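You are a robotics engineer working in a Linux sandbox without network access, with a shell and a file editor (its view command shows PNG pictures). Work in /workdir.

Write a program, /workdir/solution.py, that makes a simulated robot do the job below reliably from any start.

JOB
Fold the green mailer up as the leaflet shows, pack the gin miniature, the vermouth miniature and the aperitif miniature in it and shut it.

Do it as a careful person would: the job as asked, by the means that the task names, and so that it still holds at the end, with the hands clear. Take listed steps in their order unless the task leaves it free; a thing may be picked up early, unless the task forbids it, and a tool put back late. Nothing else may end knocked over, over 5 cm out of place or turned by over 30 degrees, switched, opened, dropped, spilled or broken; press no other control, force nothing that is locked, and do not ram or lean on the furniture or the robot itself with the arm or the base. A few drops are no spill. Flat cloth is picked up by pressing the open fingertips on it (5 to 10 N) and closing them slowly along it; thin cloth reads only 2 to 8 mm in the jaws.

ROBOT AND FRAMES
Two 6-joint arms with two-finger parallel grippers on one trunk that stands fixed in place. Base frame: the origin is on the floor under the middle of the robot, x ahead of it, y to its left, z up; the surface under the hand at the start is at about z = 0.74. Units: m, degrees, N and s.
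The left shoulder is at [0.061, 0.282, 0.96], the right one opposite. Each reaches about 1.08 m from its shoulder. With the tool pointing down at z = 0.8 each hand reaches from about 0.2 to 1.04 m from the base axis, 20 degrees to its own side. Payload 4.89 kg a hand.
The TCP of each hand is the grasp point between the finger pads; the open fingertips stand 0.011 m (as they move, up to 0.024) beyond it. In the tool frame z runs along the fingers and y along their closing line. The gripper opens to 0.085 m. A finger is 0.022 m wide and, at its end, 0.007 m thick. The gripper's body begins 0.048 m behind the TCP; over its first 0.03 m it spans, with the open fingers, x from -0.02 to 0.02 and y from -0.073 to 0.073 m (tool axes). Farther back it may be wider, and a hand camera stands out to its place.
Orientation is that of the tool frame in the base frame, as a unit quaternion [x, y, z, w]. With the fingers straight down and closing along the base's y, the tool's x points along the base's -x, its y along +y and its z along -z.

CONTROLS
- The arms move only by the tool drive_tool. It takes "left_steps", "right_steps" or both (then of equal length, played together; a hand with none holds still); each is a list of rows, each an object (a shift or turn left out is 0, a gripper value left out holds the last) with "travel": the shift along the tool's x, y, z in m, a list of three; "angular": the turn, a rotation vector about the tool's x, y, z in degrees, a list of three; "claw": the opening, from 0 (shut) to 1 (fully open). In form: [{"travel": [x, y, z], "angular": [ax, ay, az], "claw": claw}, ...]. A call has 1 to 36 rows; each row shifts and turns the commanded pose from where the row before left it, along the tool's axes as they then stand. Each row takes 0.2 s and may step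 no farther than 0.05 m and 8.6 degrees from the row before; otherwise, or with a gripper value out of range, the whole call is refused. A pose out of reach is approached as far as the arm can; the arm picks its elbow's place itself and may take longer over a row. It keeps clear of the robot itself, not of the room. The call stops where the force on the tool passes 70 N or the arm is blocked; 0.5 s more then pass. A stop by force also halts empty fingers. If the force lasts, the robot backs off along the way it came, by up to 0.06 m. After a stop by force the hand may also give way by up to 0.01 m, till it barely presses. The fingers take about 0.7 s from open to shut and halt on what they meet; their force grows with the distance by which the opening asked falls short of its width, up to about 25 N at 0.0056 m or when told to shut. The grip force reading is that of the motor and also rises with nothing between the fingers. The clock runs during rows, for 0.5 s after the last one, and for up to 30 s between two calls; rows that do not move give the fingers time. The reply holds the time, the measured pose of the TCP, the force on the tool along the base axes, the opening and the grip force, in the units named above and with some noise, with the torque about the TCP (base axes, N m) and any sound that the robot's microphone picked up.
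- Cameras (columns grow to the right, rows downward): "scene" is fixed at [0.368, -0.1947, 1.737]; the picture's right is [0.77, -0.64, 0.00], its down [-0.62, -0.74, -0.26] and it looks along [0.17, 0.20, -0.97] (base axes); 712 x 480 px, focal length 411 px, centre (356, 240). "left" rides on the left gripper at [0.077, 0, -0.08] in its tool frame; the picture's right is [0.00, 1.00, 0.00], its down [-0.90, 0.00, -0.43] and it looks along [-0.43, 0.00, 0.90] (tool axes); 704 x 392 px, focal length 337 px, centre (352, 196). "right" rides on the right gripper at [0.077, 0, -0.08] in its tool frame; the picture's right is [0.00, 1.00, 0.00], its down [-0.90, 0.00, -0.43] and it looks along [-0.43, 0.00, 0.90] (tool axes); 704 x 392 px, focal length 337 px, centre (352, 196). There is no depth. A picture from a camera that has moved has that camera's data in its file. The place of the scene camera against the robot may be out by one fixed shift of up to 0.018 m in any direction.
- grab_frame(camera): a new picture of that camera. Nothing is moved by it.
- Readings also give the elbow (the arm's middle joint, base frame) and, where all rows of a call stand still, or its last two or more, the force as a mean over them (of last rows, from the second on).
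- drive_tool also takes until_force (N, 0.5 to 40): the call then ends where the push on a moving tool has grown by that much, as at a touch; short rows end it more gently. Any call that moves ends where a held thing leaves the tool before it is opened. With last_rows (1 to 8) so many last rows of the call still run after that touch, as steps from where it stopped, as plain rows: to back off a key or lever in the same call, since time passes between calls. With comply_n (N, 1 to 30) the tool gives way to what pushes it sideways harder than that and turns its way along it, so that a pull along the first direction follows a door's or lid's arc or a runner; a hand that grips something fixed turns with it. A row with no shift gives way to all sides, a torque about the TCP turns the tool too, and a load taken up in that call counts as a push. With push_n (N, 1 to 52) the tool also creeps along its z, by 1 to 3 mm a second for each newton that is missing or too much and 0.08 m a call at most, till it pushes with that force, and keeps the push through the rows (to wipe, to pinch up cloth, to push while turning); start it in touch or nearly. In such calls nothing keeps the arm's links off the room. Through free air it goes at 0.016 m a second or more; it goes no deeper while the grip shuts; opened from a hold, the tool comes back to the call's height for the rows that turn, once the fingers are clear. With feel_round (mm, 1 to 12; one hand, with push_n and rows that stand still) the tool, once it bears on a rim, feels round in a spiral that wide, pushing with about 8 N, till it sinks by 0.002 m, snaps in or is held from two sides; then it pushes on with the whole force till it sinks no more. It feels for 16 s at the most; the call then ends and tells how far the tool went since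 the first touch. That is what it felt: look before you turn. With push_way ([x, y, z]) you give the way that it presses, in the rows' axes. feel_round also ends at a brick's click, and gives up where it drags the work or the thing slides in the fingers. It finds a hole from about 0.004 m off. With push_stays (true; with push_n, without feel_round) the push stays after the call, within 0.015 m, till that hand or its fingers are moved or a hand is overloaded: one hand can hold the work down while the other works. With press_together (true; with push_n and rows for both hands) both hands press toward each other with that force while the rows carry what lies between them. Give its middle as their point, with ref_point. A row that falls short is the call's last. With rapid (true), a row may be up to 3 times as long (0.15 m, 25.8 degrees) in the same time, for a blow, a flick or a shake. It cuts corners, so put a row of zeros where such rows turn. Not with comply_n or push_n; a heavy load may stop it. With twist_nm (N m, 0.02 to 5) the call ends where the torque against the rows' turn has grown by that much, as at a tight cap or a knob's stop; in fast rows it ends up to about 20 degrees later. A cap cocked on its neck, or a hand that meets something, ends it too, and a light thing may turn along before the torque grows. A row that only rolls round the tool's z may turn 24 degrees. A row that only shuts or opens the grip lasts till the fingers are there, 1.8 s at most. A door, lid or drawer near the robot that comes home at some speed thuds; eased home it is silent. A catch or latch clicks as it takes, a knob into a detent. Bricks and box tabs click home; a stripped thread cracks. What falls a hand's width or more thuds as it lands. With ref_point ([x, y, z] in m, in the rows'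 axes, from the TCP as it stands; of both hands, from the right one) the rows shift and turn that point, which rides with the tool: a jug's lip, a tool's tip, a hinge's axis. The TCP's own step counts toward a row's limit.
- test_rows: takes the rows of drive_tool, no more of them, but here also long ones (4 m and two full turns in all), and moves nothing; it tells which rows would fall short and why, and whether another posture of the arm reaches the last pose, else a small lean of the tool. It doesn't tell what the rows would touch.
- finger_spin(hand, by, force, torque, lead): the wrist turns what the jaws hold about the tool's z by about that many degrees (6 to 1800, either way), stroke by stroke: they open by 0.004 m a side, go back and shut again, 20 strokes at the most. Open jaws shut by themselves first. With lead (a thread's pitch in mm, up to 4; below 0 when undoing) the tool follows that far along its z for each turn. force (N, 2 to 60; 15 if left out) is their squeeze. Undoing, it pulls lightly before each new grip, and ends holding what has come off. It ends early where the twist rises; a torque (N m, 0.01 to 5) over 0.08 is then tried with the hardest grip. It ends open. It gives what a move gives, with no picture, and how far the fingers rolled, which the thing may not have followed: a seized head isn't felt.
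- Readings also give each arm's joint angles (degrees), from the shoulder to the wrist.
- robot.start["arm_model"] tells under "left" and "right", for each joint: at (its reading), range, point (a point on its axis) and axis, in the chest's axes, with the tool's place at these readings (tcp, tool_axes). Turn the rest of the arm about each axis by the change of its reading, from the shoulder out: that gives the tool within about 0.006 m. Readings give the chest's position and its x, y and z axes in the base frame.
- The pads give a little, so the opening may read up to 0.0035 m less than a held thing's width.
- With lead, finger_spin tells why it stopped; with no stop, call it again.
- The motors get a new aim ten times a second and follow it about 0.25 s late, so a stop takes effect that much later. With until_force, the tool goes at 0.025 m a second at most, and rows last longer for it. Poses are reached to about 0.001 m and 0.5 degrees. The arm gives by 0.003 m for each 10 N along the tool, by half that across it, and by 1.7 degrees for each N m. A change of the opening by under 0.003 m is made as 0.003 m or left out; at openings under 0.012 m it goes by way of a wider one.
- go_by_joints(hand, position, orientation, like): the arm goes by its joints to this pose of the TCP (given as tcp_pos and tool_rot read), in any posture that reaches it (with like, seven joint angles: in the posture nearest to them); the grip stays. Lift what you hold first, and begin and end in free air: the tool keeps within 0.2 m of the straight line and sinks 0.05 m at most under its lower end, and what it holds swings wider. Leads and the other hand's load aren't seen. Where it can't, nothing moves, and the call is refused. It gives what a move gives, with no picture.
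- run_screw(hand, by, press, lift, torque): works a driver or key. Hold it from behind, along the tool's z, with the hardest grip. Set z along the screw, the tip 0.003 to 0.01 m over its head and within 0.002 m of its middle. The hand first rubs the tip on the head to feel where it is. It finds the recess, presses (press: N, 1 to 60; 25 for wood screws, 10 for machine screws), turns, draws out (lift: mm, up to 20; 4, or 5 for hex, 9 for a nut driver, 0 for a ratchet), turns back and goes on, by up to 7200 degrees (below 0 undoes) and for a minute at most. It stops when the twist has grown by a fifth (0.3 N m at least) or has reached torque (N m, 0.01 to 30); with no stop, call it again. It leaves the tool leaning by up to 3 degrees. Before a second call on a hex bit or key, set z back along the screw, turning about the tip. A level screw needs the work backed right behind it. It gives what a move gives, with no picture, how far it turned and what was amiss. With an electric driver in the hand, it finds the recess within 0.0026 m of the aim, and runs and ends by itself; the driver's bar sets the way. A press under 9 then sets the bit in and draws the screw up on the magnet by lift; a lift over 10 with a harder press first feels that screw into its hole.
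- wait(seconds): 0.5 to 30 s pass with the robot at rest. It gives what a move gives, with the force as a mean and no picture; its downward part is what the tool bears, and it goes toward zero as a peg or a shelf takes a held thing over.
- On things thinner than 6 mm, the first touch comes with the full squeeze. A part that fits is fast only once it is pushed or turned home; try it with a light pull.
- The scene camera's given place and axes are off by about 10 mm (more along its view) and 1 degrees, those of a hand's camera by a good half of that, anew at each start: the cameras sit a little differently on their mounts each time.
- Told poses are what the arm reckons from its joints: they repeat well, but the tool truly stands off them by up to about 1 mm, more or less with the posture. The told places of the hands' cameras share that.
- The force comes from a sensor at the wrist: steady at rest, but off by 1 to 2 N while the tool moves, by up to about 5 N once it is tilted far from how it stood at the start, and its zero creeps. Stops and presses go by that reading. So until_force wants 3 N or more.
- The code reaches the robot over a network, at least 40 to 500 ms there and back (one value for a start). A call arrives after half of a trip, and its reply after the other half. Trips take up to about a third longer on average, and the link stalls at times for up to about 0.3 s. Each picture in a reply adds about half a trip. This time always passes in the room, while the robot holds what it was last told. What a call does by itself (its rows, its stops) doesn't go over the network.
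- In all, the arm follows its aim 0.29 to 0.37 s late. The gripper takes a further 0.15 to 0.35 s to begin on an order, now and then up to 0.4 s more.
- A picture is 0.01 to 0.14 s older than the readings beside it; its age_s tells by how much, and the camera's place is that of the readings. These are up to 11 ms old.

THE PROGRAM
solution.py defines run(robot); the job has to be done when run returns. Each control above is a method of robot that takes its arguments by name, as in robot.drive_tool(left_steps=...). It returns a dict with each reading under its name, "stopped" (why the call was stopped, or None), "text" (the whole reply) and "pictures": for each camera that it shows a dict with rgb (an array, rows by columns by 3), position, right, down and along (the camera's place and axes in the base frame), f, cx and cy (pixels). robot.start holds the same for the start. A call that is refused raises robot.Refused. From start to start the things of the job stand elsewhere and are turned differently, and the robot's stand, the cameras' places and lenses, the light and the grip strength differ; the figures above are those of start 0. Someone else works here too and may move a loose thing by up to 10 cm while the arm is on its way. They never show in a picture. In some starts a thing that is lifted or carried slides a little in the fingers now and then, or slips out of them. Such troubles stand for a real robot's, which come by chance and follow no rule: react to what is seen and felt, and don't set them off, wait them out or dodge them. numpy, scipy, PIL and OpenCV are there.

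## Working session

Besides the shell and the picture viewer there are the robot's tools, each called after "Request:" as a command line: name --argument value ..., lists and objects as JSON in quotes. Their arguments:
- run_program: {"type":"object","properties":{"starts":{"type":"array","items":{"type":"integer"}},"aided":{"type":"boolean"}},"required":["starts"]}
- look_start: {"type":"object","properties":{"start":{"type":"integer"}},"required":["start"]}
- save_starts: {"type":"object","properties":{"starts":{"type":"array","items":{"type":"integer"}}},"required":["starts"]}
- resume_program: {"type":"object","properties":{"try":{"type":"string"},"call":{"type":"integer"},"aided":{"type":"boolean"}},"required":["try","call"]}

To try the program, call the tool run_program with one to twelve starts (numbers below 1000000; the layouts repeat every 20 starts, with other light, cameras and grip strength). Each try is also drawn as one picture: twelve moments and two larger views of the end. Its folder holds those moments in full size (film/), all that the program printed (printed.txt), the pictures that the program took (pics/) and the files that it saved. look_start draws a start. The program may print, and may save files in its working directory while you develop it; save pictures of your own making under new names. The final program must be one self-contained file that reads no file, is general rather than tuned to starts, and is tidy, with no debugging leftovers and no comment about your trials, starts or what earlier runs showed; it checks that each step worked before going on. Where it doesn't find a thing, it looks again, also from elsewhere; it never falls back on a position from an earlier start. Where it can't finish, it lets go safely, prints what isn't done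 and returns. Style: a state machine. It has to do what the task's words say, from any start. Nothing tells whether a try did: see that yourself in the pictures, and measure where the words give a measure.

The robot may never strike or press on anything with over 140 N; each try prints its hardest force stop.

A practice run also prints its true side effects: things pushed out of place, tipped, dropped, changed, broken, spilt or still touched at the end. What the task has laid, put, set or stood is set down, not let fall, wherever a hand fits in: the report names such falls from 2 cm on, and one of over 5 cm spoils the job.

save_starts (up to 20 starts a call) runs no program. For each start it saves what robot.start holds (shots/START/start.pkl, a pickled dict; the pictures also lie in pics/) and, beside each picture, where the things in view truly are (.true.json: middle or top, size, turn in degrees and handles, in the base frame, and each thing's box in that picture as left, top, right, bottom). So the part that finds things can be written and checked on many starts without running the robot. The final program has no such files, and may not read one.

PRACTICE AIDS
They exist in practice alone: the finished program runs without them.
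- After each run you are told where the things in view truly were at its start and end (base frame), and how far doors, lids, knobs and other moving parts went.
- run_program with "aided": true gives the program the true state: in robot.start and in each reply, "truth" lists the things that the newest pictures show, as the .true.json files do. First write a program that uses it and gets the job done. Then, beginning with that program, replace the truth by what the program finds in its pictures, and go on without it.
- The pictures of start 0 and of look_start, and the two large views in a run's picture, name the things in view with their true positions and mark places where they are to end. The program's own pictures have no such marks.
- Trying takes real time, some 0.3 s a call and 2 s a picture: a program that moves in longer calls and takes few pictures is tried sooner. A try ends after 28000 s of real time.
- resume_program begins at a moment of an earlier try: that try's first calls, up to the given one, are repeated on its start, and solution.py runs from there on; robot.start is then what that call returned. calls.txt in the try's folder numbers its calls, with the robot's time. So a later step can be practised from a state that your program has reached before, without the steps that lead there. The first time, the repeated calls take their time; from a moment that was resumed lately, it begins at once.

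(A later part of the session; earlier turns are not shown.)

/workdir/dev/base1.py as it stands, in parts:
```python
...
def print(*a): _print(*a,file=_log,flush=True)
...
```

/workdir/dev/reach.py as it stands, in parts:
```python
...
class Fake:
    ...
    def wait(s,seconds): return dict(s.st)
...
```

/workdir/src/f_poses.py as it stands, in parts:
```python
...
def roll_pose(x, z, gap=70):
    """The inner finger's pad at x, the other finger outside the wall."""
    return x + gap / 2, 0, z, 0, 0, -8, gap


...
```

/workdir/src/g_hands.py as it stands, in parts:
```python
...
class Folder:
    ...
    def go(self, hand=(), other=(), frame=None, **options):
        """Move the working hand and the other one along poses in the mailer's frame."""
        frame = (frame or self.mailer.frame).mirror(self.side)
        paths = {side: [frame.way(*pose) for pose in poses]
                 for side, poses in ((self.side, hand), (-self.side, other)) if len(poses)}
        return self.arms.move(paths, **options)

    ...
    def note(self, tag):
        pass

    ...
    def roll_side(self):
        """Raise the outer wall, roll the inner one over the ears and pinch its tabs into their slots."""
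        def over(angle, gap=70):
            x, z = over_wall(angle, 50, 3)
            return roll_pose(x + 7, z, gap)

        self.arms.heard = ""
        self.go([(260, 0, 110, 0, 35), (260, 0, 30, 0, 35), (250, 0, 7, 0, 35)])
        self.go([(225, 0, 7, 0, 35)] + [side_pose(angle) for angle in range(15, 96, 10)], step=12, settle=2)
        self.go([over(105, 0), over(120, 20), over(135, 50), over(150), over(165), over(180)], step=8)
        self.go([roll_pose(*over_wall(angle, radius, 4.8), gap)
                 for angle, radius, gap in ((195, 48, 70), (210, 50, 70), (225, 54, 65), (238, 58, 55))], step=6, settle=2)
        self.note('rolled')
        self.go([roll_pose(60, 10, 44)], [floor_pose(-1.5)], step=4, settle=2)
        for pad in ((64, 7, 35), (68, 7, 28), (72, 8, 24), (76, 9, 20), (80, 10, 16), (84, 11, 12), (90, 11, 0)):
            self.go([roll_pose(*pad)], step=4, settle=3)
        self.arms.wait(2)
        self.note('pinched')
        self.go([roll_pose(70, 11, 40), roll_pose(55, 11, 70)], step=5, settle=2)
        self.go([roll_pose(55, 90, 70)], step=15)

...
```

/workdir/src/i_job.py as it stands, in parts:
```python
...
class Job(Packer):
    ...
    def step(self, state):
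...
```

```bash
cd /workdir; python3 - <<'EOF'
p='src/g_hands.py'; s=open(p).read()
s=s.replace('''(84, 11, 12), (90, 11, 0)):
            self.go([roll_pose(*pad)], step=4, settle=3)
        self.arms.wait(2)
        self.note('pinched')
''','''(84, 11, 12), (90, 12, 0)):
            self.go([roll_pose(*pad)], step=4, settle=3)
        self.note('pinched')
        self.go([roll_pose(90, 5, 0)], step=1.5, settle=8)
        self.note('pinched')
''')
open(p,'w').write(s)
EOF
cat > /tmp/e.py <<'EOF'

def experiment(J):
    J.state = J.step('sides'); J.step(J.state)
EOF
python3 -c "
import pickle; print(sorted(pickle.load(open('runs/073_start8/saved.pkl','rb')))[:14])"; dev/mk -e /tmp/e.py 073_start8 156
```

```text
[1, 13, 25, 29, 35, 39, 62, 66, 84, 88, 99, 103, 114, 118]
```

Request:
resume_program --try "073_start8" --call 156 --aided true

```text
start 8: the program ran to its end; ended at 420 s after 30 calls; force stops 0; side effects: none; picture: runs/074_start8/film.png
truly, at the start (base frame, m): green mailer middle [0.54, 0.036, 0.742], turned -128.0 degrees; gin miniature middle [0.663, 0.4, 0.75], turned -123.0 degrees; green mailer inside top [0.543, 0.033, 0.743], turned -128.0 degrees; vermouth miniature middle [0.771, 0.399, 0.75], turned 171.0 degrees; aperitif miniature middle [0.623, -0.275, 0.75], turned -122.0 degrees; green mailer right lid wing middle [0.617, -0.161, 0.742], turned to -0.0 degrees (shut 90.0, open 0.0); green mailer right back ear middle [0.539, -0.112, 0.742], turned to -0.0 degrees (shut 90.0, open 0.0); green mailer lid middle [0.682, -0.077, 0.742], turned to 0.0 degrees (shut 90.0, open 0.0); green mailer back wall middle [0.612, -0.021, 0.742], turned to -0.1 degrees (shut 90.0, open 0.0); green mailer tuck flap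 middle [0.75, -0.13, 0.741], turned to 0.0 degrees (shut 90.0, open 0.0); green mailer right outer wall middle [0.462, -0.063, 0.742], turned to -0.0 degrees (shut 90.0, open 0.0); green mailer right wall top middle [0.44, -0.092, 0.742], turned to -0.0 degrees (shut 90.0, open 0.0); green mailer right inner wall middle [0.418, -0.119, 0.742], turned to -0.0 degrees (shut 90.0, open 0.0); green mailer left lid wing middle [0.749, 0.006, 0.742], turned to -0.0 degrees (shut 90.0, open 0.0); green mailer left back ear middle [0.683, 0.071, 0.742], turned to -0.0 degrees (shut 90.0, open 0.0); green mailer right front ear middle [0.397, 0.0, 0.742], turned to -0.0 degrees (shut 90.0, open 0.0)
truly, at the end (base frame, m): green mailer middle [0.56, 0.001, 0.741], turned -88.0 degrees; gin miniature middle [0.663, 0.4, 0.75], turned -123.0 degrees; green mailer inside top [0.564, 0.001, 0.743], turned -88.0 degrees; vermouth miniature middle [0.771, 0.399, 0.75], turned 171.0 degrees; aperitif miniature middle [0.678, -0.264, 0.75], turned -89.0 degrees; green mailer left lid wing middle [0.619, 0.109, 0.864], turned to 0.0 degrees (shut 90.0, open 0.0); green mailer right lid wing middle [0.627, -0.103, 0.864], turned to 0.1 degrees (shut 90.0, open 0.0); green mailer right wall top middle [0.563, -0.089, 0.806], turned to 91.6 degrees (shut 90.0, open 0.0); green mailer left inner wall middle [0.552, 0.198, 0.743], turned to -0.0 degrees (shut 90.0, open 0.0); green mailer left wall top middle [0.553, 0.162, 0.742], turned to 1.0 degrees (shut 90.0, open 0.0); green mailer right outer wall middle [0.563, -0.093, 0.774], turned to 89.6 degrees (shut 90.0, open 0.0); green mailer right front ear middle [0.529, -0.091, 0.774], turned to 89.5 degrees (shut 90.0, open 0.0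); green mailer left back ear middle [0.59, 0.093, 0.774], turned to 86.6 degrees (shut 90.0, open 0.0); green mailer right inner wall middle [0.563, -0.086, 0.774], turned to 87.7 degrees (shut 90.0, open 0.0); green mailer left front ear middle [0.522, 0.092, 0.774], turned to 84.9 degrees (shut 90.0, open 0.0); green mailer right back ear middle [0.597, -0.088, 0.774], turned to 89.5 degrees (shut 90.0, open 0.0)
truly, parts that move: green mailer right lid wing turns from 90 (shut) to 0 (open) degrees: -0 at the start, -0 to 0.2 on the way, 0.1 at the end; green mailer right back ear turns from 90 (shut) to 0 (open) degrees: -0 at the start, -27.8 to 158.2 on the way, 89.5 at the end; green mailer lid turns from 90 (shut) to 0 (open) degrees: 0 at the start, -0.1 to 14.9 on the way, 1.1 at the end; green mailer back wall turns from 90 (shut) to 0 (open) degrees: -0.1 at the start, -0.1 to 147.9 on the way, 87.5 at the end; green mailer tuck flap turns from 90 (shut) to 0 (open) degrees: 0 at the start, 0 to 1.8 on the way, 1.2 at the end; green mailer right outer wall turns from 90 (shut) to 0 (open) degrees: -0 at the start, -0 to 90 on the way, 89.6 at the end; green mailer right wall top turns from 90 (shut) to 0 (open) degrees: -0 at the start, -0 to 97.7 on the way, 91.6 at the end; green mailer right inner wall turns from 90 (shut) to 0 (open) degrees: -0 at the start, -0 to 109.5 on the way, 87.7 at the end
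```

```bash
cd /workdir; dev/L
```

```text
  #165 rolled r 83.9,-2.0,19.2 F -2.3,0.5,1.9 w55 | l -46.5,-6.6,3.9 F -1.3,-5.0,22.9 rBE=89 rFE=89 rI=60 rO=88 rT=88 
  #174 pinched r 91.5,-0.5,10.8 F 5.9,-1.9,-2.7 w9 | l -46.0,-5.8,4.0 F -4.0,2.2,14.2 rI=110 rO=90 rT=71 
  #175 pinched r 91.3,-0.1,9.8 F 7.4,-4.1,13.4 w9 | l -46.1,-5.8,3.9 F -4.2,2.8,13.2  
  #180 pressed r 85.8,0.5,66.7 F -5.5,-0.2,18.8 | l -45.8,-5.9,3.9 F -2.7,2.1,13.9 rI=89 rT=92 heard: click, click
#186 sides 560,1,-88 rI=90 rO=89 rT=89 || err -0.3,-0.3,0.3   heard: click, click
```

```bash
cd /workdir && ls -la . src dev && wc -l src/*.py
```

```text
.:
total 128
drwxr-xr-x  10 agent agent  4096 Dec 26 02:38 .
drwxr-xr-x  22 root  root   4096 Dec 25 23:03 ..
drwxr-xr-x   2 agent agent  4096 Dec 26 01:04 __pycache__
drwxr-xr-x   2 agent agent  4096 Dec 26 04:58 dev
drwxr-xr-x   2 agent agent  4096 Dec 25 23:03 pics
drwxr-xr-x 103 agent agent  4096 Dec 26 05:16 runs
drwxr-xr-x  22 agent agent  4096 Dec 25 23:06 shots
-rw-r--r--   1 agent agent 84926 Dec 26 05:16 solution.py
drwxr-xr-x   2 agent agent  4096 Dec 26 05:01 src
drwxr-xr-x   3 agent agent  4096 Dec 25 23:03 start0
drwxr-xr-x   2 agent agent  4096 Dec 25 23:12 v

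dev:
total 136
drwxr-xr-x  2 agent agent  4096 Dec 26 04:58 .
drwxr-xr-x 10 agent agent  4096 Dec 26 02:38 ..
-rwxr-xr-x  1 agent agent    65 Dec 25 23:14 L
-rwxr-xr-x  1 agent agent   213 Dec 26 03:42 LL
-rw-r--r--  1 agent agent  1615 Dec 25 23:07 base0.py
-rw-r--r--  1 agent agent  5406 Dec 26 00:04 base1.py
-rw-r--r--  1 agent agent  1309 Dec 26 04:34 data.py
-rw-r--r--  1 agent agent  2691 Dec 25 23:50 dry.py
-rw-r--r--  1 agent agent   922 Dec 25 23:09 geo.py
-rwxr-xr-x  1 agent agent   604 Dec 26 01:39 mk
-rw-r--r--  1 agent agent  7436 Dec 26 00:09 model.py
-rw-r--r--  1 agent agent   663 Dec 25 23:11 mont.py
-rw-r--r--  1 agent agent  3954 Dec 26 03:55 reach.py
-rw-r--r--  1 agent agent  1001 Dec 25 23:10 rect.py
-rw-r--r--  1 agent agent 13512 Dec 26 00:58 st1.py
-rw-r--r--  1 agent agent 13512 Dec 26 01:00 st1_ok.py
-rw-r--r--  1 agent agent  2170 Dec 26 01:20 vt1.py
-rw-r--r--  1 agent agent   801 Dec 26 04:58 vt10.py
-rw-r--r--  1 agent agent  1384 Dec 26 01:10 vt2.py
-rw-r--r--  1 agent agent  1421 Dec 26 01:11 vt3.py
-rw-r--r--  1 agent agent  1654 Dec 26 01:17 vt4.py
-rw-r--r--  1 agent agent   991 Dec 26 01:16 vt5.py
-rw-r--r--  1 agent agent   758 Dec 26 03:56 vt6.py
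-rw-r--r--  1 agent agent  1130 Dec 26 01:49 vt7.py
-rw-r--r--  1 agent agent  1216 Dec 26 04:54 vt8.py
-rw-r--r--  1 agent agent   688 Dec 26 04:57 vt9.py

src:
total 120
drwxr-xr-x  2 agent agent  4096 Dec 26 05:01 .
drwxr-xr-x 10 agent agent  4096 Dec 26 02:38 ..
-rw-r--r--  1 agent agent  8264 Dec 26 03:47 a_core.py
-rw-r--r--  1 agent agent  3760 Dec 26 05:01 b_card.py
-rw-r--r--  1 agent agent 12243 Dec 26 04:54 c_eyes.py
-rw-r--r--  1 agent agent  5716 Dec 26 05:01 d_bottles.py
-rw-r--r--  1 agent agent  4152 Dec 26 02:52 e_room.py
-rw-r--r--  1 agent agent  4081 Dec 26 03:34 f_poses.py
-rw-r--r--  1 agent agent 14415 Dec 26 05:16 g_hands.py
-rw-r--r--  1 agent agent  7932 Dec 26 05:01 h_carry.py
-rw-r--r--  1 agent agent 13101 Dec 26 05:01 i_job.py
-rw-r--r--  1 agent agent   388 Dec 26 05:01 j_run.py
-rw-r--r--  1 agent agent  2573 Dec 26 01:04 x_collect.py
-rw-r--r--  1 agent agent  5309 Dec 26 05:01 x_dev.py
-rw-r--r--  1 agent agent   754 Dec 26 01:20 x_t.py
-rw-r--r--  1 agent agent  1172 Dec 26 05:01 z_debug.py
  206 src/a_core.py
   77 src/b_card.py
  232 src/c_eyes.py
  106 src/d_bottles.py
   73 src/e_room.py
  100 src/f_poses.py
  271 src/g_hands.py
  149 src/h_carry.py
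  279 src/i_job.py
   13 src/j_run.py
   40 src/x_collect.py
   82 src/x_dev.py
   16 src/x_t.py
   18 src/z_debug.py
 1662 total
```

```bash
cd /workdir && cat src/a_core.py src/b_card.py
```

```text
"""Fold the green mailer, pack the three miniatures in it and shut it.

Lengths are in mm, angles in degrees, heights from the table top.  In the mailer's frame x runs
along its long side, y points from the front wall to the lid, and the origin lies under the middle
of its floor.  Side +1 is the right hand's, side -1 the left hand's.
"""
import re
from collections import Counter, namedtuple
from contextlib import suppress

import cv2
import numpy as np
from scipy.spatial.transform import Rotation

TABLE = 740.0
FULL_GAP = 85.2
HAND = {1: "right", -1: "left"}
SIDES = (1, -1)


class Setback(Exception):
    """A step did not go as planned; the hands back off and the robot looks again."""


class Defeat(Exception):
    """A step has failed too often."""


# ---------------------------------------------------------------- geometry

def sind(angle):
    return np.sin(np.radians(angle))


def cosd(angle):
    return np.cos(np.radians(angle))


def ray(angle):
    return np.array([cosd(angle), sind(angle)])


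def bearing(vector):
    return np.degrees(np.arctan2(vector[1], vector[0]))


def wrap(angle):
    return (angle + 180) % 360 - 180


def turn(x=0.0, y=0.0, z=0.0):
    """The matrix of a rotation vector."""
    return cv2.Rodrigues(np.radians([x, y, z]))[0]


def finger_reach(gap):
    """How far the fingertips stand beyond the TCP at this opening."""
    return np.sqrt(57.5 ** 2 - (gap / 2 - 5.7) ** 2) - 33


def hand_axes(yaw, lean_x=0.0, lean_y=0.0):
    """Fingers down with the camera on -y, then yawed, then the wrist leant toward +x and +y."""
    down = np.array([[0, -1, 0], [-1, 0, 0], [0, 0, -1.0]])
    return turn(x=-lean_y) @ turn(y=lean_x) @ turn(z=yaw) @ down


Way = namedtuple("Way", "tip axes gap")  # a hand's fingertip middle, tool axes and opening


class Frame:
    """A place on the table.  With side -1 the ways made in it are mirrored in x."""

    def __init__(self, x, y, yaw, side=1):
        self.xy, self.yaw, self.side = np.array([x, y], float), float(yaw), side
        self.origin, self.axes = np.array([x, y, TABLE]), turn(z=yaw)

    def mirror(self, side):
        return Frame(*self.xy, self.yaw, side)

    def shifted(self, x=0.0, y=0.0, yaw=0.0):
        return Frame(*self.to_base([x, y, 0])[:2], self.yaw + yaw, self.side)

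    def to_base(self, points):
        return (np.asarray(points, float) * [self.side, 1, 1]) @ self.axes.T + self.origin

    def to_local(self, points):
        return (np.asarray(points, float) - self.origin) @ self.axes * [self.side, 1, 1]

    def way(self, x, y, z, yaw=0.0, lean_x=0.0, lean_y=0.0, gap=0.0):
        axes = self.axes @ hand_axes(self.side * yaw, self.side * lean_x, lean_y)
        return Way(self.to_base([x, y, z]), axes, gap)


def raised(way, height):
    return way._replace(tip=way.tip + [0, 0, height])


# ---------------------------------------------------------------- arms

class Arms:
    """Drives the fingertips along lists of ways and keeps the latest readings."""

    DOWN = np.diag([-1.0, 1.0, -1.0])

    def __init__(self, robot):
        self.robot = robot
        self.reply = robot.wait(seconds=0.5)
        self.heard = ""
        self.laden = False
        self.aim = {}
        for side in SIDES:
            gap = min(1000 * self.reading(side, "gripper_width"), FULL_GAP)
            self.aim[side] = Way(None, None, float(gap))
            self.sync(side)

    def reading(self, side, name):
        return np.array(self.reply[f"{HAND[side]}_{name}"], float)

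    def gap(self, side):
        return float(1000 * self.reading(side, "gripper_width"))

    def force(self, side):
        return self.reading(side, "wrist_force")

    def measured(self, side):
        axes = Rotation.from_quat(self.reading(side, "tool_rot")).as_matrix()
        gap = self.aim[side].gap
        return Way(1000 * self.reading(side, "tcp_pos") + axes[:, 2] * finger_reach(gap), axes, gap)

    def sync(self, *sides):
        """Count further moves from where these hands are read to be; they must be free."""
        for side in sides:
            self.aim[side] = self.measured(side)

    def level(self, side, force):
        """Count heights from the table that this hand presses with force."""
        if force > 1:
            tip = self.aim[side].tip
            self.aim[side] = self.aim[side]._replace(tip=np.array([*tip[:2], TABLE - force / 2.7]))

    @staticmethod
    def azimuth(side, way):
        """The direction of the arm's plane; the wrist rolls up to 175 degrees either way of it."""
        wrist = (way.tip - 260 * way.axes[:, 2])[:2] - [60, -420 * side]
        return bearing(wrist) - side * np.degrees(np.arcsin(134 / max(np.hypot(*wrist), 135)))

    def split(self, side, way):
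        """A way's orientation as a tilt and a roll that lies within the wrist's range."""
        axis = np.cross([0, 0, -1.0], way.axes[:, 2])
        tilt = axis / max(np.linalg.norm(axis), 1e-9) * np.degrees(np.arccos(np.clip(-way.axes[2, 2], -1, 1)))
        roll = bearing((turn(*-tilt) @ way.axes @ self.DOWN)[:, 0])
        middle = self.azimuth(side, way)
        return np.array([tilt[0], tilt[1], middle + wrap(roll - middle)])

    def roll(self, side, way):
        return self.split(side, way)[2] - self.azimuth(side, way)

    def plan(self, paths, step):
        """The rows of drive_tool for these paths, and for each row the index of the way it leads to."""
        rows, indices = {side: [] for side in paths}, []
        for index in range(max(map(len, paths.values()))):
            legs, count = {}, 1
            for side, path in paths.items():
                start, end = self.aim[side], path[min(index, len(path) - 1)]
                here, there = (way.tip - way.axes[:, 2] * finger_reach(way.gap) for way in (start, end))
                first, last = self.split(side, start), self.split(side, end)
                swing = np.hypot(*(last - first)[:2]) + abs(last[2] - first[2])
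                count = max(count, int(np.ceil(max(np.linalg.norm(there - here) / step, swing / 8) - 1e-3)))
                legs[side] = (start.axes, (there - here) / 1000, first, last, end)
            indices += [index] * count
            for side, (axes, shift, first, last, end) in legs.items():
                for tilt_x, tilt_y, roll in np.linspace(first, last, count + 1)[1:]:
                    after = turn(tilt_x, tilt_y) @ turn(z=roll) @ self.DOWN
                    rows[side].append({"travel": (axes.T @ shift / count).tolist(),
                                       "angular": Rotation.from_matrix(axes.T @ after).as_rotvec(True).tolist(),
                                       "claw": end.gap / FULL_GAP})
                    axes = after
                self.aim[side] = end
        return rows, indices

    def move(self, paths, step=45, settle=0, touch=None):
        """Follow {side: ways}.  With touch (N), stop at contact and tell whether there was one."""
        rows, indices = self.plan(paths, step)
        rows = {side: steps + [{}] * settle for side, steps in rows.items()}
        options = {"until_force": touch} if touch else {}
        for first in range(0, len(indices) + settle, 36):
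            batch = {f"{HAND[side]}_steps": steps[first:first + 36] for side, steps in rows.items()}
            self.reply = self.robot.drive_tool(**batch, **options)
            self.heard += "".join(line for line in self.reply["text"].splitlines() if "heard" in line)
            trouble = self.reply["stopped"] or "".join(re.findall(".*out of reach.*", self.reply["text"]))
            if not trouble:
                continue
            ends = dict(self.aim)
            self.sync(*SIDES)
            if touch and "as was asked" in trouble:
                return True
            if "held thing left" not in trouble or self.laden:
                raise Setback(trouble)
            row = first + int((re.findall(r"row (\d+)", trouble) or [36])[0]) - 1  # only card has slid from the pads
            index = indices[min(row, len(indices) - 1)]
            rest = {side: paths.get(side, [])[index:] or [ends[side]] for side in SIDES}
            return self.move(rest, step, settle, touch)
        return False

    def wait(self, seconds):
        self.reply = self.robot.wait(seconds=seconds)


# ---------------------------------------------------------------- the mailer's shape

def oblong(x0, x1, y0, y1):
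    return [(x0, y0), (x1, y0), (x1, y1), (x0, y1)]


def make_panels():
    """{name: (parent, point on its crease, direction away from the crease, outline)} of the flat blank."""
    front = [(-90, -124), (-10, -124), (-7, -117), (0, -114), (7, -117), (10, -124), (90, -124), (90, -59), (-90, -59)]
    tuck = [(77, 238.7), (77, 279), (73, 288), (66, 295), (57, 298)]
    ear = [(90, 62), (141, 62.5), (144.5, 66.5), (144.5, 106), (119, 120), (90, 122)]
    wing = [(82, 126), (101, 132), (112, 141), (124, 154), (137.5, 174), (137.5, 212.5), (82, 232.5)]
    panels = {
        "floor": ("table", (0, 59), (0, -1), oblong(-93.4, 93.4, -59, 59)),
        "front": ("floor", (0, -59), (0, -1), front),
        "back": ("floor", (0, 59), (0, 1), oblong(-90, 90, 59, 124)),
        "lid": ("back", (0, 124), (0, 1), oblong(-82, 82, 124, 238.7)),
        "tuck": ("lid", (0, 238.7), (0, 1), tuck + [(-x, y) for x, y in tuck[::-1]]),
    }
    for side in SIDES:
        for name, parent, crease, outline in (
                ("front ear", "front", 90, [(x, -y) for x, y in ear]),
                ("back ear", "back", 90, ear),
                ("wing", "lid", 82, wing),
                ("outer", "floor", 93.4, oblong(93.4, 158.4, -60.5, 60.5)),
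                ("top", ("outer", side), 158.4, oblong(158.4, 165, -57, 57)),
                ("inner", ("top", side), 165, [(165, -56), (228, -53.5), (228, 53.5), (165, 56)])):
            panels[name, side] = (parent, (side * crease, 0), (side, 0), [(side * x, y) for x, y in outline])
    return panels


def rim_points(outline, spacing=7):
    """Points along an outline, each with a second one a step further along and a third a step outside."""
    corners = np.array(outline, float)
    sense = np.sign(cv2.contourArea(np.float32(corners), oriented=True))
    points = []
    for start, end in zip(corners, np.roll(corners, -1, axis=0)):
        length = np.linalg.norm(end - start)
        along = (end - start) / length
        count = max(1, round(length / spacing))
        for share in (np.arange(count) + 0.5) / count:
            point = start + share * (end - start)
            points.append([point, point + along, point + sense * np.array([along[1], -along[0]])])
    return np.array(points)


PANELS = make_panels()
OUTLINES = {name: np.array(panel[3], float) for name, panel in PANELS.items()}
RIMS = {name: rim_points(outline) for name, outline in OUTLINES.items()}
HALF_CARD = 1.5


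class Mailer:
    """Where the mailer stands and how far each crease is folded."""

    def __init__(self, frame, angles=()):
        self.frame, self.angles = frame, dict(angles)
        self.places = {"table": (frame.axes, frame.to_base([0, 0, HALF_CARD]))}
        for name, (parent, point, way, _) in PANELS.items():
            axes, origin = self.places[parent]
            fold = turn(way[1] * self[name], -way[0] * self[name])
            crease = np.array([*point, 0.0])
            self.places[name] = (axes @ fold, origin + axes @ (crease - fold @ crease))

    def __getitem__(self, name):
        return self.angles.get(name, 0.0)

    def folded(self, angles):
        """This mailer with other angles; a crease whose angle is None counts as untouched."""
        return Mailer(self.frame, {name: angle for name, angle in {**self.angles, **angles}.items() if angle is not None})

    def on_face(self, name, points, eye):
        """Points of the flat blank, as they lie on that face of a panel which is turned to the eye."""
        axes, origin = self.places[name]
        return points @ axes[:, :2].T + origin + axes[:, 2] * np.copysign(HALF_CARD, (eye - origin) @ axes[:, 2])
```

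```bash
cd /workdir && cat src/f_poses.py src/g_hands.py
```

```text
# ---------------------------------------------------------------- fingertip poses
# A pose is (x, y, z, yaw, lean_x, lean_y, gap) in the mailer's frame, mirrored for the left hand.

def behind_panel(angle, lean, length=65.0, depth=15.0, half=11.0):
    """Where a fingertip pushes a panel that is raised by angle: (inward, up) from its crease.

    The finger, half as thick as half and leaning inward by lean, reaches depth below the panel's edge.
    """
    along, outward = np.array([-cosd(angle), sind(angle)]), np.array([-sind(angle), -cosd(angle)])
    up, inward = np.array([sind(lean), cosd(lean)]), np.array([cosd(lean), -sind(lean)])
    face = HALF_CARD * outward + [0, HALF_CARD]
    if angle < 90 + lean:
        return face + length * along - depth * up - half * inward
    return face + (length - depth) * along - half * inward


def floor_pose(z):
    """The holding hand over the floor."""
    return -45 - max(z - 15, 0) / 10, -8, z, -90, -10


def front_pose(angle, x, lean, lean_x=0):
    inward, z = behind_panel(angle, lean)
    return x, -59 + inward, z + 0.5, 0, lean_x, lean


def back_pose(angle, x, lean_x, length=239):
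    inward, z = behind_panel(angle, 0, length, 25, 8)
    return x, 59 - inward, z + 3, 90, lean_x


def lid_lift_pose(angle):
    """Under the tuck flap's side edge, with the back wall raised by angle."""
    share = np.interp(angle, [10, 40, 90], [0, 0.7, 1])
    y = 59 + 203 * cosd(angle) + np.interp(angle, [10, 60, 110], [0, 10, 14])
    return 76 - 12 * share, y, 203 * sind(angle) - 22 - 8 * share, 90, 40


def flap_pose(angle, crease, way, radius, stance):
    """Behind a flap on an upright crease that is folded toward -y (way 1) or +y (way -1)."""
    outward, axes = np.array([sind(angle), way * cosd(angle), 0]), hand_axes(*stance)
    stand_off = 11 * abs(outward @ axes[:, 0]) + 7.3 * abs(outward @ axes[:, 1]) + HALF_CARD
    return (*(crease + radius * np.array([cosd(angle), -way * sind(angle), 0]) + stand_off * outward), *stance)


def ear_pose(way, angle, z=13):
    if way > 0:
        stances, z = ([90, 90, 90, 60, 60, 60], [45, 45, 45, 32, 32, 10], [15, 15, 0, -18, -22, -30]), z + 2
    else:
        stances = [0] * 6, [0, 0, 22, 30, 20, 8], [-15, -15, -15, -5, 5, 8]
    stance = [np.interp(angle, [-55, 0, 45, 90, 135, 170], row) for row in stances]
    return flap_pose(angle, [90, 59 * way, z], way, 44, stance)


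def wing_pose(angle):
    stances = [0, 0, 0, 20, 30, 10, 0], [20, 30, 42, 45, 35, 25, 15], [30, 28, 15, 0, -22, -33, -35]
    stance = [np.interp(angle, [0, 30, 60, 90, 120, 150, 170], row) for row in stances]
    return flap_pose(angle, [82, 60.5, 108], 1, 38, stance)


def side_pose(angle):
    """Behind the side's three panels while they rise as one."""
    lean = np.interp(angle, [30, 90], [30, 0])
    x, z = [93.4, HALF_CARD] + 135 * ray(angle) - 22 * ray(90 - lean) + 12 * ray(-lean)
    return x, 0, z, 0, lean, -8


def roll_pose(x, z, gap=70):
    """The inner finger's pad at x, the other finger outside the wall."""
    return x + gap / 2, 0, z, 0, 0, -8, gap


def over_wall(angle, radius, stand_off):
    """(x, z) behind the inner wall as it turns about the wall's top."""
    return [90, 66.5] + radius * ray(angle) + stand_off * ray(angle - 90)


def on_lid(opening, distance, bend=0.0, beyond=0.0):
    """(y, z) on the outside of the lid, or beyond it on the tuck flap, with the lid open by opening."""
    tuck = opening - bend
    return ([59, 66.5] + distance * ray(180 - opening) + beyond * ray(180 - tuck)
            + HALF_CARD * ray(90 - tuck))


def tuck_pose(opening, bend, beyond, lean=5):
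    """On the tuck flap's outer face."""
    y, z = on_lid(opening, 114.7, bend, beyond) + 11 * np.sign(ray(-lean) @ ray(90 - opening + bend)) * ray(-lean)
    return -20, y, z, 0, -12, lean


def tuck_edge_pose(y, z, lean=0):
    """The finger's rear face at y, against the tuck flap's edge."""
    return -20, y - 11 * cosd(lean), z + 11 * sind(lean), 0, -12, lean


def lid_pose(opening):
    y, z = on_lid(opening, 92)
    return 40, y + 7, z, 90, 22, 15


# ---------------------------------------------------------------- folding

SETTING_TIME = 10  # s that a crease is held, so that the card takes a set


class Folder:
    """The hands' moves on the mailer.  One hand works, the other one holds; side tells which."""

    def __init__(self, robot):
        self.arms, self.eyes = Arms(robot), Eyes(robot)
        self.mailer = None
        self.side = 1

    def go(self, hand=(), other=(), frame=None, **options):
        """Move the working hand and the other one along poses in the mailer's frame."""
        frame = (frame or self.mailer.frame).mirror(self.side)
        paths = {side: [frame.way(*pose) for pose in poses]
                 for side, poses in ((self.side, hand), (-self.side, other)) if len(poses)}
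        return self.arms.move(paths, **options)

    def both(self, frame, *poses):
        self.arms.move({side: [frame.mirror(side).way(*pose) for pose in poses] for side in SIDES}, settle=1)

    def confirm(self):
        """Just before touching the mailer, see that it still lies where it was."""
        view, = self.eyes.look("scene")
        seen, share = self.eyes.refine([view], self.mailer, {})
        card, table = view.cover(self.mailer)
        if np.linalg.norm(seen.frame.xy - self.mailer.frame.xy) > 5 or (share < 0.5 and table > 0.18 * card):
            raise Setback("the mailer is not where it was")

    def note(self, tag):
        pass

    def stand_by(self, side):
        """Take a hand that is clear of the mailer out to its own side."""
        way = self.arms.aim[side]
        self.arms.move({side: [raised(way, max(TABLE + 260 - way.tip[2], 0)),
                               Frame(420, 0, SQUARE, side).way(520, 0, 290, 60, 0, 0, way.gap)]})

    def let_go(self):
        """Open the fingers if they are on card, and draw first the working hand and then the other away."""
        pending = [self.side, -self.side]
        for side in pending * 2:
            with suppress(Setback):
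                way = self.arms.aim[side]
                if side in pending and way.tip[2] < TABLE + 130:
                    if 3 < self.arms.gap(side) < 55:
                        way = way._replace(gap=55.0)
                        self.arms.move({side: [way]}, settle=4)
                    way = raised(way, np.clip(self.arms.force(side)[2] / 2, 0, 15))
                    back = way.axes[:, 2] * np.clip(TABLE + 130 - way.tip[2], 0, 70)
                    self.arms.move({side: [way, way._replace(tip=way.tip - back)]}, step=15)
                if side in pending:
                    self.stand_by(side)
                    pending.remove(side)
        self.arms.wait(0.5)
        self.arms.sync(*SIDES)

    def lift_edge(self, pose_at, force, angles):
        """Bear on the card's edge and lift it by friction along pose_at(depth, angle); gives the depth."""
        arms, frame = self.arms, self.mailer.frame.mirror(self.side)
        inward = frame.way(*pose_at(1, 0)).tip - frame.way(*pose_at(0, 0)).tip
        self.go([pose_at(-6, 2)], step=8, settle=3)
        zero = arms.force(self.side)
        self.go([pose_at(-6, -0.8)], step=3, settle=3)
        arms.level(self.side, (arms.force(self.side) - zero)[2])
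        depth = 0.5
        while True:
            self.go([pose_at(depth, 0)], step=3, settle=3)
            push = arms.force(self.side) - zero
            missing = force + push @ inward + 0.7 * max(push[2], 0)  # less the table's friction
            self.note('bear %.1f missing %.1f' % (depth, missing))
            if missing < 0.7:
                break
            depth += np.clip(missing / 2.2, 0.6, 2.5)
            if depth > 12:
                raise Setback("the card's edge was not felt")
        for stage, step in (((2, 4), 3), ((7,), 3), (angles, 6)):
            self.go([pose_at(depth, angle) for angle in stage], step=step, settle=3)
            push = arms.force(self.side) - zero
            self.note('lifted %.1f' % np.linalg.norm(push))
            if np.linalg.norm(push) < 1.3:
                raise Setback("the card's edge slipped off the finger")
            if stage is not angles:
                depth += np.clip((force + push @ inward) / 2.5, -1, 1.5)
        return depth

    def hold_floor(self):
        self.go(other=[floor_pose(110)], settle=1)
        self.confirm()
        self.go(other=[floor_pose(15)])
        self.go(other=[floor_pose(-5)], step=6)

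    def leave_floor(self):
        self.go(other=[floor_pose(110)])

    def hold_back(self):
        self.go([(22, -135, 100, 0, 0, 1)], [(22, 80, 100, 0, -20, 15)], settle=1)
        self.confirm()
        self.go([(22, -160, 12, 0, 0, 1)], [(22, 80, 15, 0, -20, 15)], step=25)
        self.go(other=[(22, 77, -4, 0, -20, 15)], step=5)

    def lift_front(self, force):
        """Lift the front edge, which sets the back crease: the front then stays off the table."""
        def at_edge(depth, angle):
            radius = 183 - depth + 0.06 * angle
            return 22, 48 - radius * cosd(angle), radius * sind(angle) - 0.2, 0, 0, 1

        depth = self.lift_edge(at_edge, force, (14, 20, 27, 37))
        self.go([at_edge(depth + 1, 25), at_edge(depth + 1, 20), at_edge(depth - 4, 15), at_edge(depth - 14, 15)], step=8)

    def raise_front(self):
        """From under the lifted front, press the floor flat and raise the front wall."""
        self.go([(22, -150, 12, 0, 0, -30), (22, -112, 12, 0, 0, -30)], step=10)
        self.go(other=[(22, 80, 30, 0, -20, 15), (0, 0, 35, -90, -30), (0, 0, 0, -90, -30)], step=8, settle=2)
        self.note('floor down')
        self.go([front_pose(angle, 22, np.clip(angle - 115, -30, 0)) for angle in range(30, 101, 10)], step=10, settle=2)
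        self.go([front_pose(angle, 22, -30) for angle in (80, 60, 45)] + [(32, -135, 80, 0, 0, -30)], step=15)
        self.note('front')

    def raise_back(self):
        """Raise the back wall and the lid from under the tuck flap."""
        self.go([(200, -50, 150, 45, 30), (200, 230, 100, 90, 40), (120, 259, 30, 90, 40)])
        self.go([(110, 259, 14, 90, 40), lid_lift_pose(10)], step=10)
        self.go([lid_lift_pose(angle) for angle in (15, 20, 30, 40, 50, 60, 70, 80, 92)], step=20, settle=2)
        self.go([lid_lift_pose(angle) for angle in (70, 50, 35)] + [(150, 240, 130, 90, 40)], step=25)
        self.go([(220, 100, 220, 90, 30)], [(-20, -15, 100, -90, -30)])

    def hold_side(self):
        self.go([(200, 0, 260, 90, 20)], [(-148, 0, 100, -90, -30)], settle=1)
        self.confirm()
        self.go(other=[(-148, 0, 20, -90, -30)])
        self.go(other=[(-148, 0, -1, -90, -30)], step=12)

    def leave_side(self):
        self.go(other=[(-170, 0, 100, -90, -30)])

    def crease_back(self, far):
        """Fold the back wall far forward, so that it stays upright when it springs back."""
        first = np.clip(self.mailer["back"] - 7, 15, 75)
        _, y, z, *stance = lid_lift_pose(first)
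        self.go([(200, y, z + 60, *stance), (140, y + 8, z + 15, *stance)])
        self.go([lid_lift_pose(angle) for angle in np.linspace(first, 92, 8)], step=20)
        self.go([back_pose(96, 50, 35)] + [back_pose(angle, -20, 20) for angle in (105, 115, 125)], step=25)
        inward = [back_pose(angle, -20, 20, length) for angle, length in ((130, 160), (135, 100), (140, 80))]
        self.go(inward, step=15)
        self.go([back_pose(angle, -20, 20, 80) for angle in (146, far)], step=3)
        self.arms.wait(SETTING_TIME)
        self.note('back')
        self.go([inward[2], inward[0]]
                + [back_pose(angle, -20, 20) for angle in (120, 100, 80, 70)] + [(150, 160, 280, 90, 20)], step=25)

    def crease_front(self, far):
        def pose(angle):
            return front_pose(angle, -25, np.clip(angle - 95, -30, 0), 8)

        self.go([(220, 30, 230, 45, 20), (100, -130, 150, 0, 8, -20), (-25, -140, 70, 0, 8, -30), pose(35)])
        self.go([pose(angle) for angle in range(50, 141, 10)], step=10)
        self.go([pose(146), pose(far)], step=3)
        self.arms.wait(SETTING_TIME)
        self.note('front')
        self.go([pose(angle) for angle in range(140, 60, -20)] + [(-25, -110, 100, 0, 8, -15)], step=15)
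        self.go([(120, -110, 160, 30, 20, -15)])

    def crease_ear(self, way):
        yaw = 90 if way > 0 else 0
        stance = ear_pose(way, -50)[3:]
        self.go([(200, 60 * way, 130, yaw, 25), (190, 140 * way, 110, *stance), (125, 140 * way, 30, *stance),
                 (112, 125 * way, 15, *stance)])
        self.go([ear_pose(way, angle) for angle in (*range(-45, 151, 15), 160, 166)], step=10, settle=2)
        self.note('ear')
        self.go([ear_pose(way, 150), ear_pose(way, 130, 40), ear_pose(way, 120, 80), (150, -20, 110, yaw, 25, -10)], step=15)

    def square_back(self):
        self.go([(200, 120, 280, 90, 25), (50, 170, 260, 90, 25), back_pose(68, 50, 25)])
        self.go([back_pose(angle, 50, 25) for angle in (80, 88, 93)], step=15, settle=2)
        self.go([back_pose(70, 50, 25), (200, 120, 260, 90, 25)], step=30)

    def square_front(self):
        self.go([(150, -80, 150, 0, 5, -10), (60, -110, 80, 0, 10, -20), front_pose(60, 60, -20, 10)])
        self.go([front_pose(angle, 60, -20, 10) for angle in (75, 85, 90)], step=6, settle=2)
        self.go([front_pose(60, 60, -20, 10), (100, -110, 100, 0, 10, -20), (220, -50, 120, 45, 10, -10)], step=30)

    def lift_side(self, force):
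        """Lift the side's edge a little, take it again further up the finger and bend the side up."""
        def at_edge(depth, angle, below=0):
            radius = np.interp(angle, [8, 15, 25, 45], [134.6, 133.1, 129.6, 123.1]) - depth
            return 104.4 + radius * cosd(angle), 0, radius * sind(angle) - 0.2 - below, 90

        self.go([(250, 0, 110, 90), (250, 0, 12, 90)])
        depth = self.lift_edge(at_edge, force, (10, 13))
        self.arms.wait(2)
        self.note('first')
        self.go([at_edge(depth - 1, 7), at_edge(depth - 3, 4), at_edge(depth - 7, 3), at_edge(depth - 7, 0.5)], step=5, settle=2)
        self.note('let go')
        self.go([at_edge(depth, 0.5)] + [at_edge(depth, angle, 4) for angle in (4, 8, 15, 20, 25, 35, 45)], step=6)
        self.note('second')
        self.go([(225, 0, 55, 90), (255, 0, 40, 90), (255, 0, 110, 90)], step=15)
        self.note('left')

    def roll_side(self):
        """Raise the outer wall, roll the inner one over the ears and pinch its tabs into their slots."""
        def over(angle, gap=70):
            x, z = over_wall(angle, 50, 3)
            return roll_pose(x + 7, z, gap)

        self.arms.heard = ""
        self.go([(260, 0, 110, 0, 35), (260, 0, 30, 0, 35), (250, 0, 7, 0, 35)])
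        self.go([(225, 0, 7, 0, 35)] + [side_pose(angle) for angle in range(15, 96, 10)], step=12, settle=2)
        self.go([over(105, 0), over(120, 20), over(135, 50), over(150), over(165), over(180)], step=8)
        self.go([roll_pose(*over_wall(angle, radius, 4.8), gap)
                 for angle, radius, gap in ((195, 48, 70), (210, 50, 70), (225, 54, 65), (238, 58, 55))], step=6, settle=2)
        self.note('rolled')
        self.go([roll_pose(60, 10, 44)], [floor_pose(-1.5)], step=4, settle=2)
        for pad in ((64, 7, 35), (68, 7, 28), (72, 8, 24), (76, 9, 20), (80, 10, 16), (84, 11, 12), (90, 12, 0)):
            self.go([roll_pose(*pad)], step=4, settle=3)
        self.note('pinched')
        self.go([roll_pose(90, 5, 0)], step=1.5, settle=8)
        self.note('pinched')
        self.go([roll_pose(70, 11, 40), roll_pose(55, 11, 70)], step=5, settle=2)
        self.go([roll_pose(55, 90, 70)], step=15)

    def press_side(self):
        self.go([roll_pose(88, 90, 0), roll_pose(88, 74, 0)], step=20, settle=1)
        self.go([roll_pose(88, 58, 0)], step=3, settle=1)
        self.arms.wait(4)
        self.note('pressed')
        self.go([roll_pose(88, 110, 0)])

    def crease_wing(self):
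        self.go([(260, 20, 150, 0, 20, 15)], [(-70, -65, 130, -90, -20), (-35, -60, 82, -90, -20)], settle=1)
        self.confirm()
        self.go(other=[(-35, -60, 63, -90, -20)], step=5)
        self.go([(220, 110, 120, 0, 20, 30), wing_pose(-25)])
        self.go([wing_pose(angle) for angle in (*range(0, 151, 15), 160, 170, 180)], step=10, settle=2)
        self.note('wing')
        self.go([wing_pose(angle) for angle in (160, 140, 120, 100, 85, 70)] + [(190, 30, 130, 0, 35)], step=20)
        self.go(other=[(-35, -60, 80, -90, -20), (-70, -90, 130, -90, -20)])

    def shut_lid(self):
        """Lower the lid, bend the tuck flap over the front wall, lead its edge inside and press it home."""
        front, rear = (90, 15, -40), (90, 20, 20)
        self.go([(150, -120, 130, 45, 15, -20)], [(-200, 60, 280, 0, -10), (-20, 100, 270, 0, -10, 10)], settle=1)
        self.confirm()
        self.go([(-15, -100, 70, *front), (-15, -65, 56, *front)], [tuck_pose(97, 0, 40, 10)])
        self.go(other=[tuck_pose(opening, 0, 40, 10) for opening in (90, 80, 70, 60, 52, 45)], step=15, settle=2)
        self.note('45')
        self.go([(40, -110, 50, *front), (100, -105, 60, 90, 12, -20), (210, -60, 80, 90, 12), (250, 60, 100, 90, 20, 10)])
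        self.go(other=[tuck_pose(opening, 0, 42) for opening in (35, 25, 15, 8, 2)], step=15, settle=2)
        self.note('down')
        self.go([(180, 120, 80, *rear), (-17, 110, 60, *rear), (-17, 66, 30, *rear)])
        self.go(other=[tuck_pose(2, 15, 45), tuck_pose(2, 30, 48), tuck_pose(2, 43, 50)], step=8, settle=2)
        self.note('bent')
        self.go(other=[tuck_pose(2, 42, 58), tuck_edge_pose(-110, 33, 3), tuck_edge_pose(-110, 27)], step=5, settle=2)
        for edge in ((-102, 30), (-94, 38), (-80, 52), (-68, 71, -5), (-64, 75, -8), (-52, 77, -12), (-52, 65, -12)):
            self.go(other=[tuck_edge_pose(*edge)], step=5, settle=2)
        self.note('edge in')
        self.go([(-10, 110, 60, *rear), (60, 100, 170, *rear), lid_pose(58)])
        self.go([lid_pose(opening) for opening in (40, 30, 20)], step=8, settle=2)
        self.note('20')
        self.go(other=[tuck_edge_pose(-56, 76, -12), tuck_edge_pose(-90, 85, -12), (-150, -120, 130, 0, -15, -10)], step=15)
        self.press_lid()

    def press_lid(self):
        self.go([lid_pose(12), lid_pose(6)], step=8, settle=2)
        self.go([lid_pose(-6)], step=4, settle=3, touch=20)
        self.note('pressed')
        self.go([lid_pose(20), (150, 0, 150, 90, 22)], step=10)
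```

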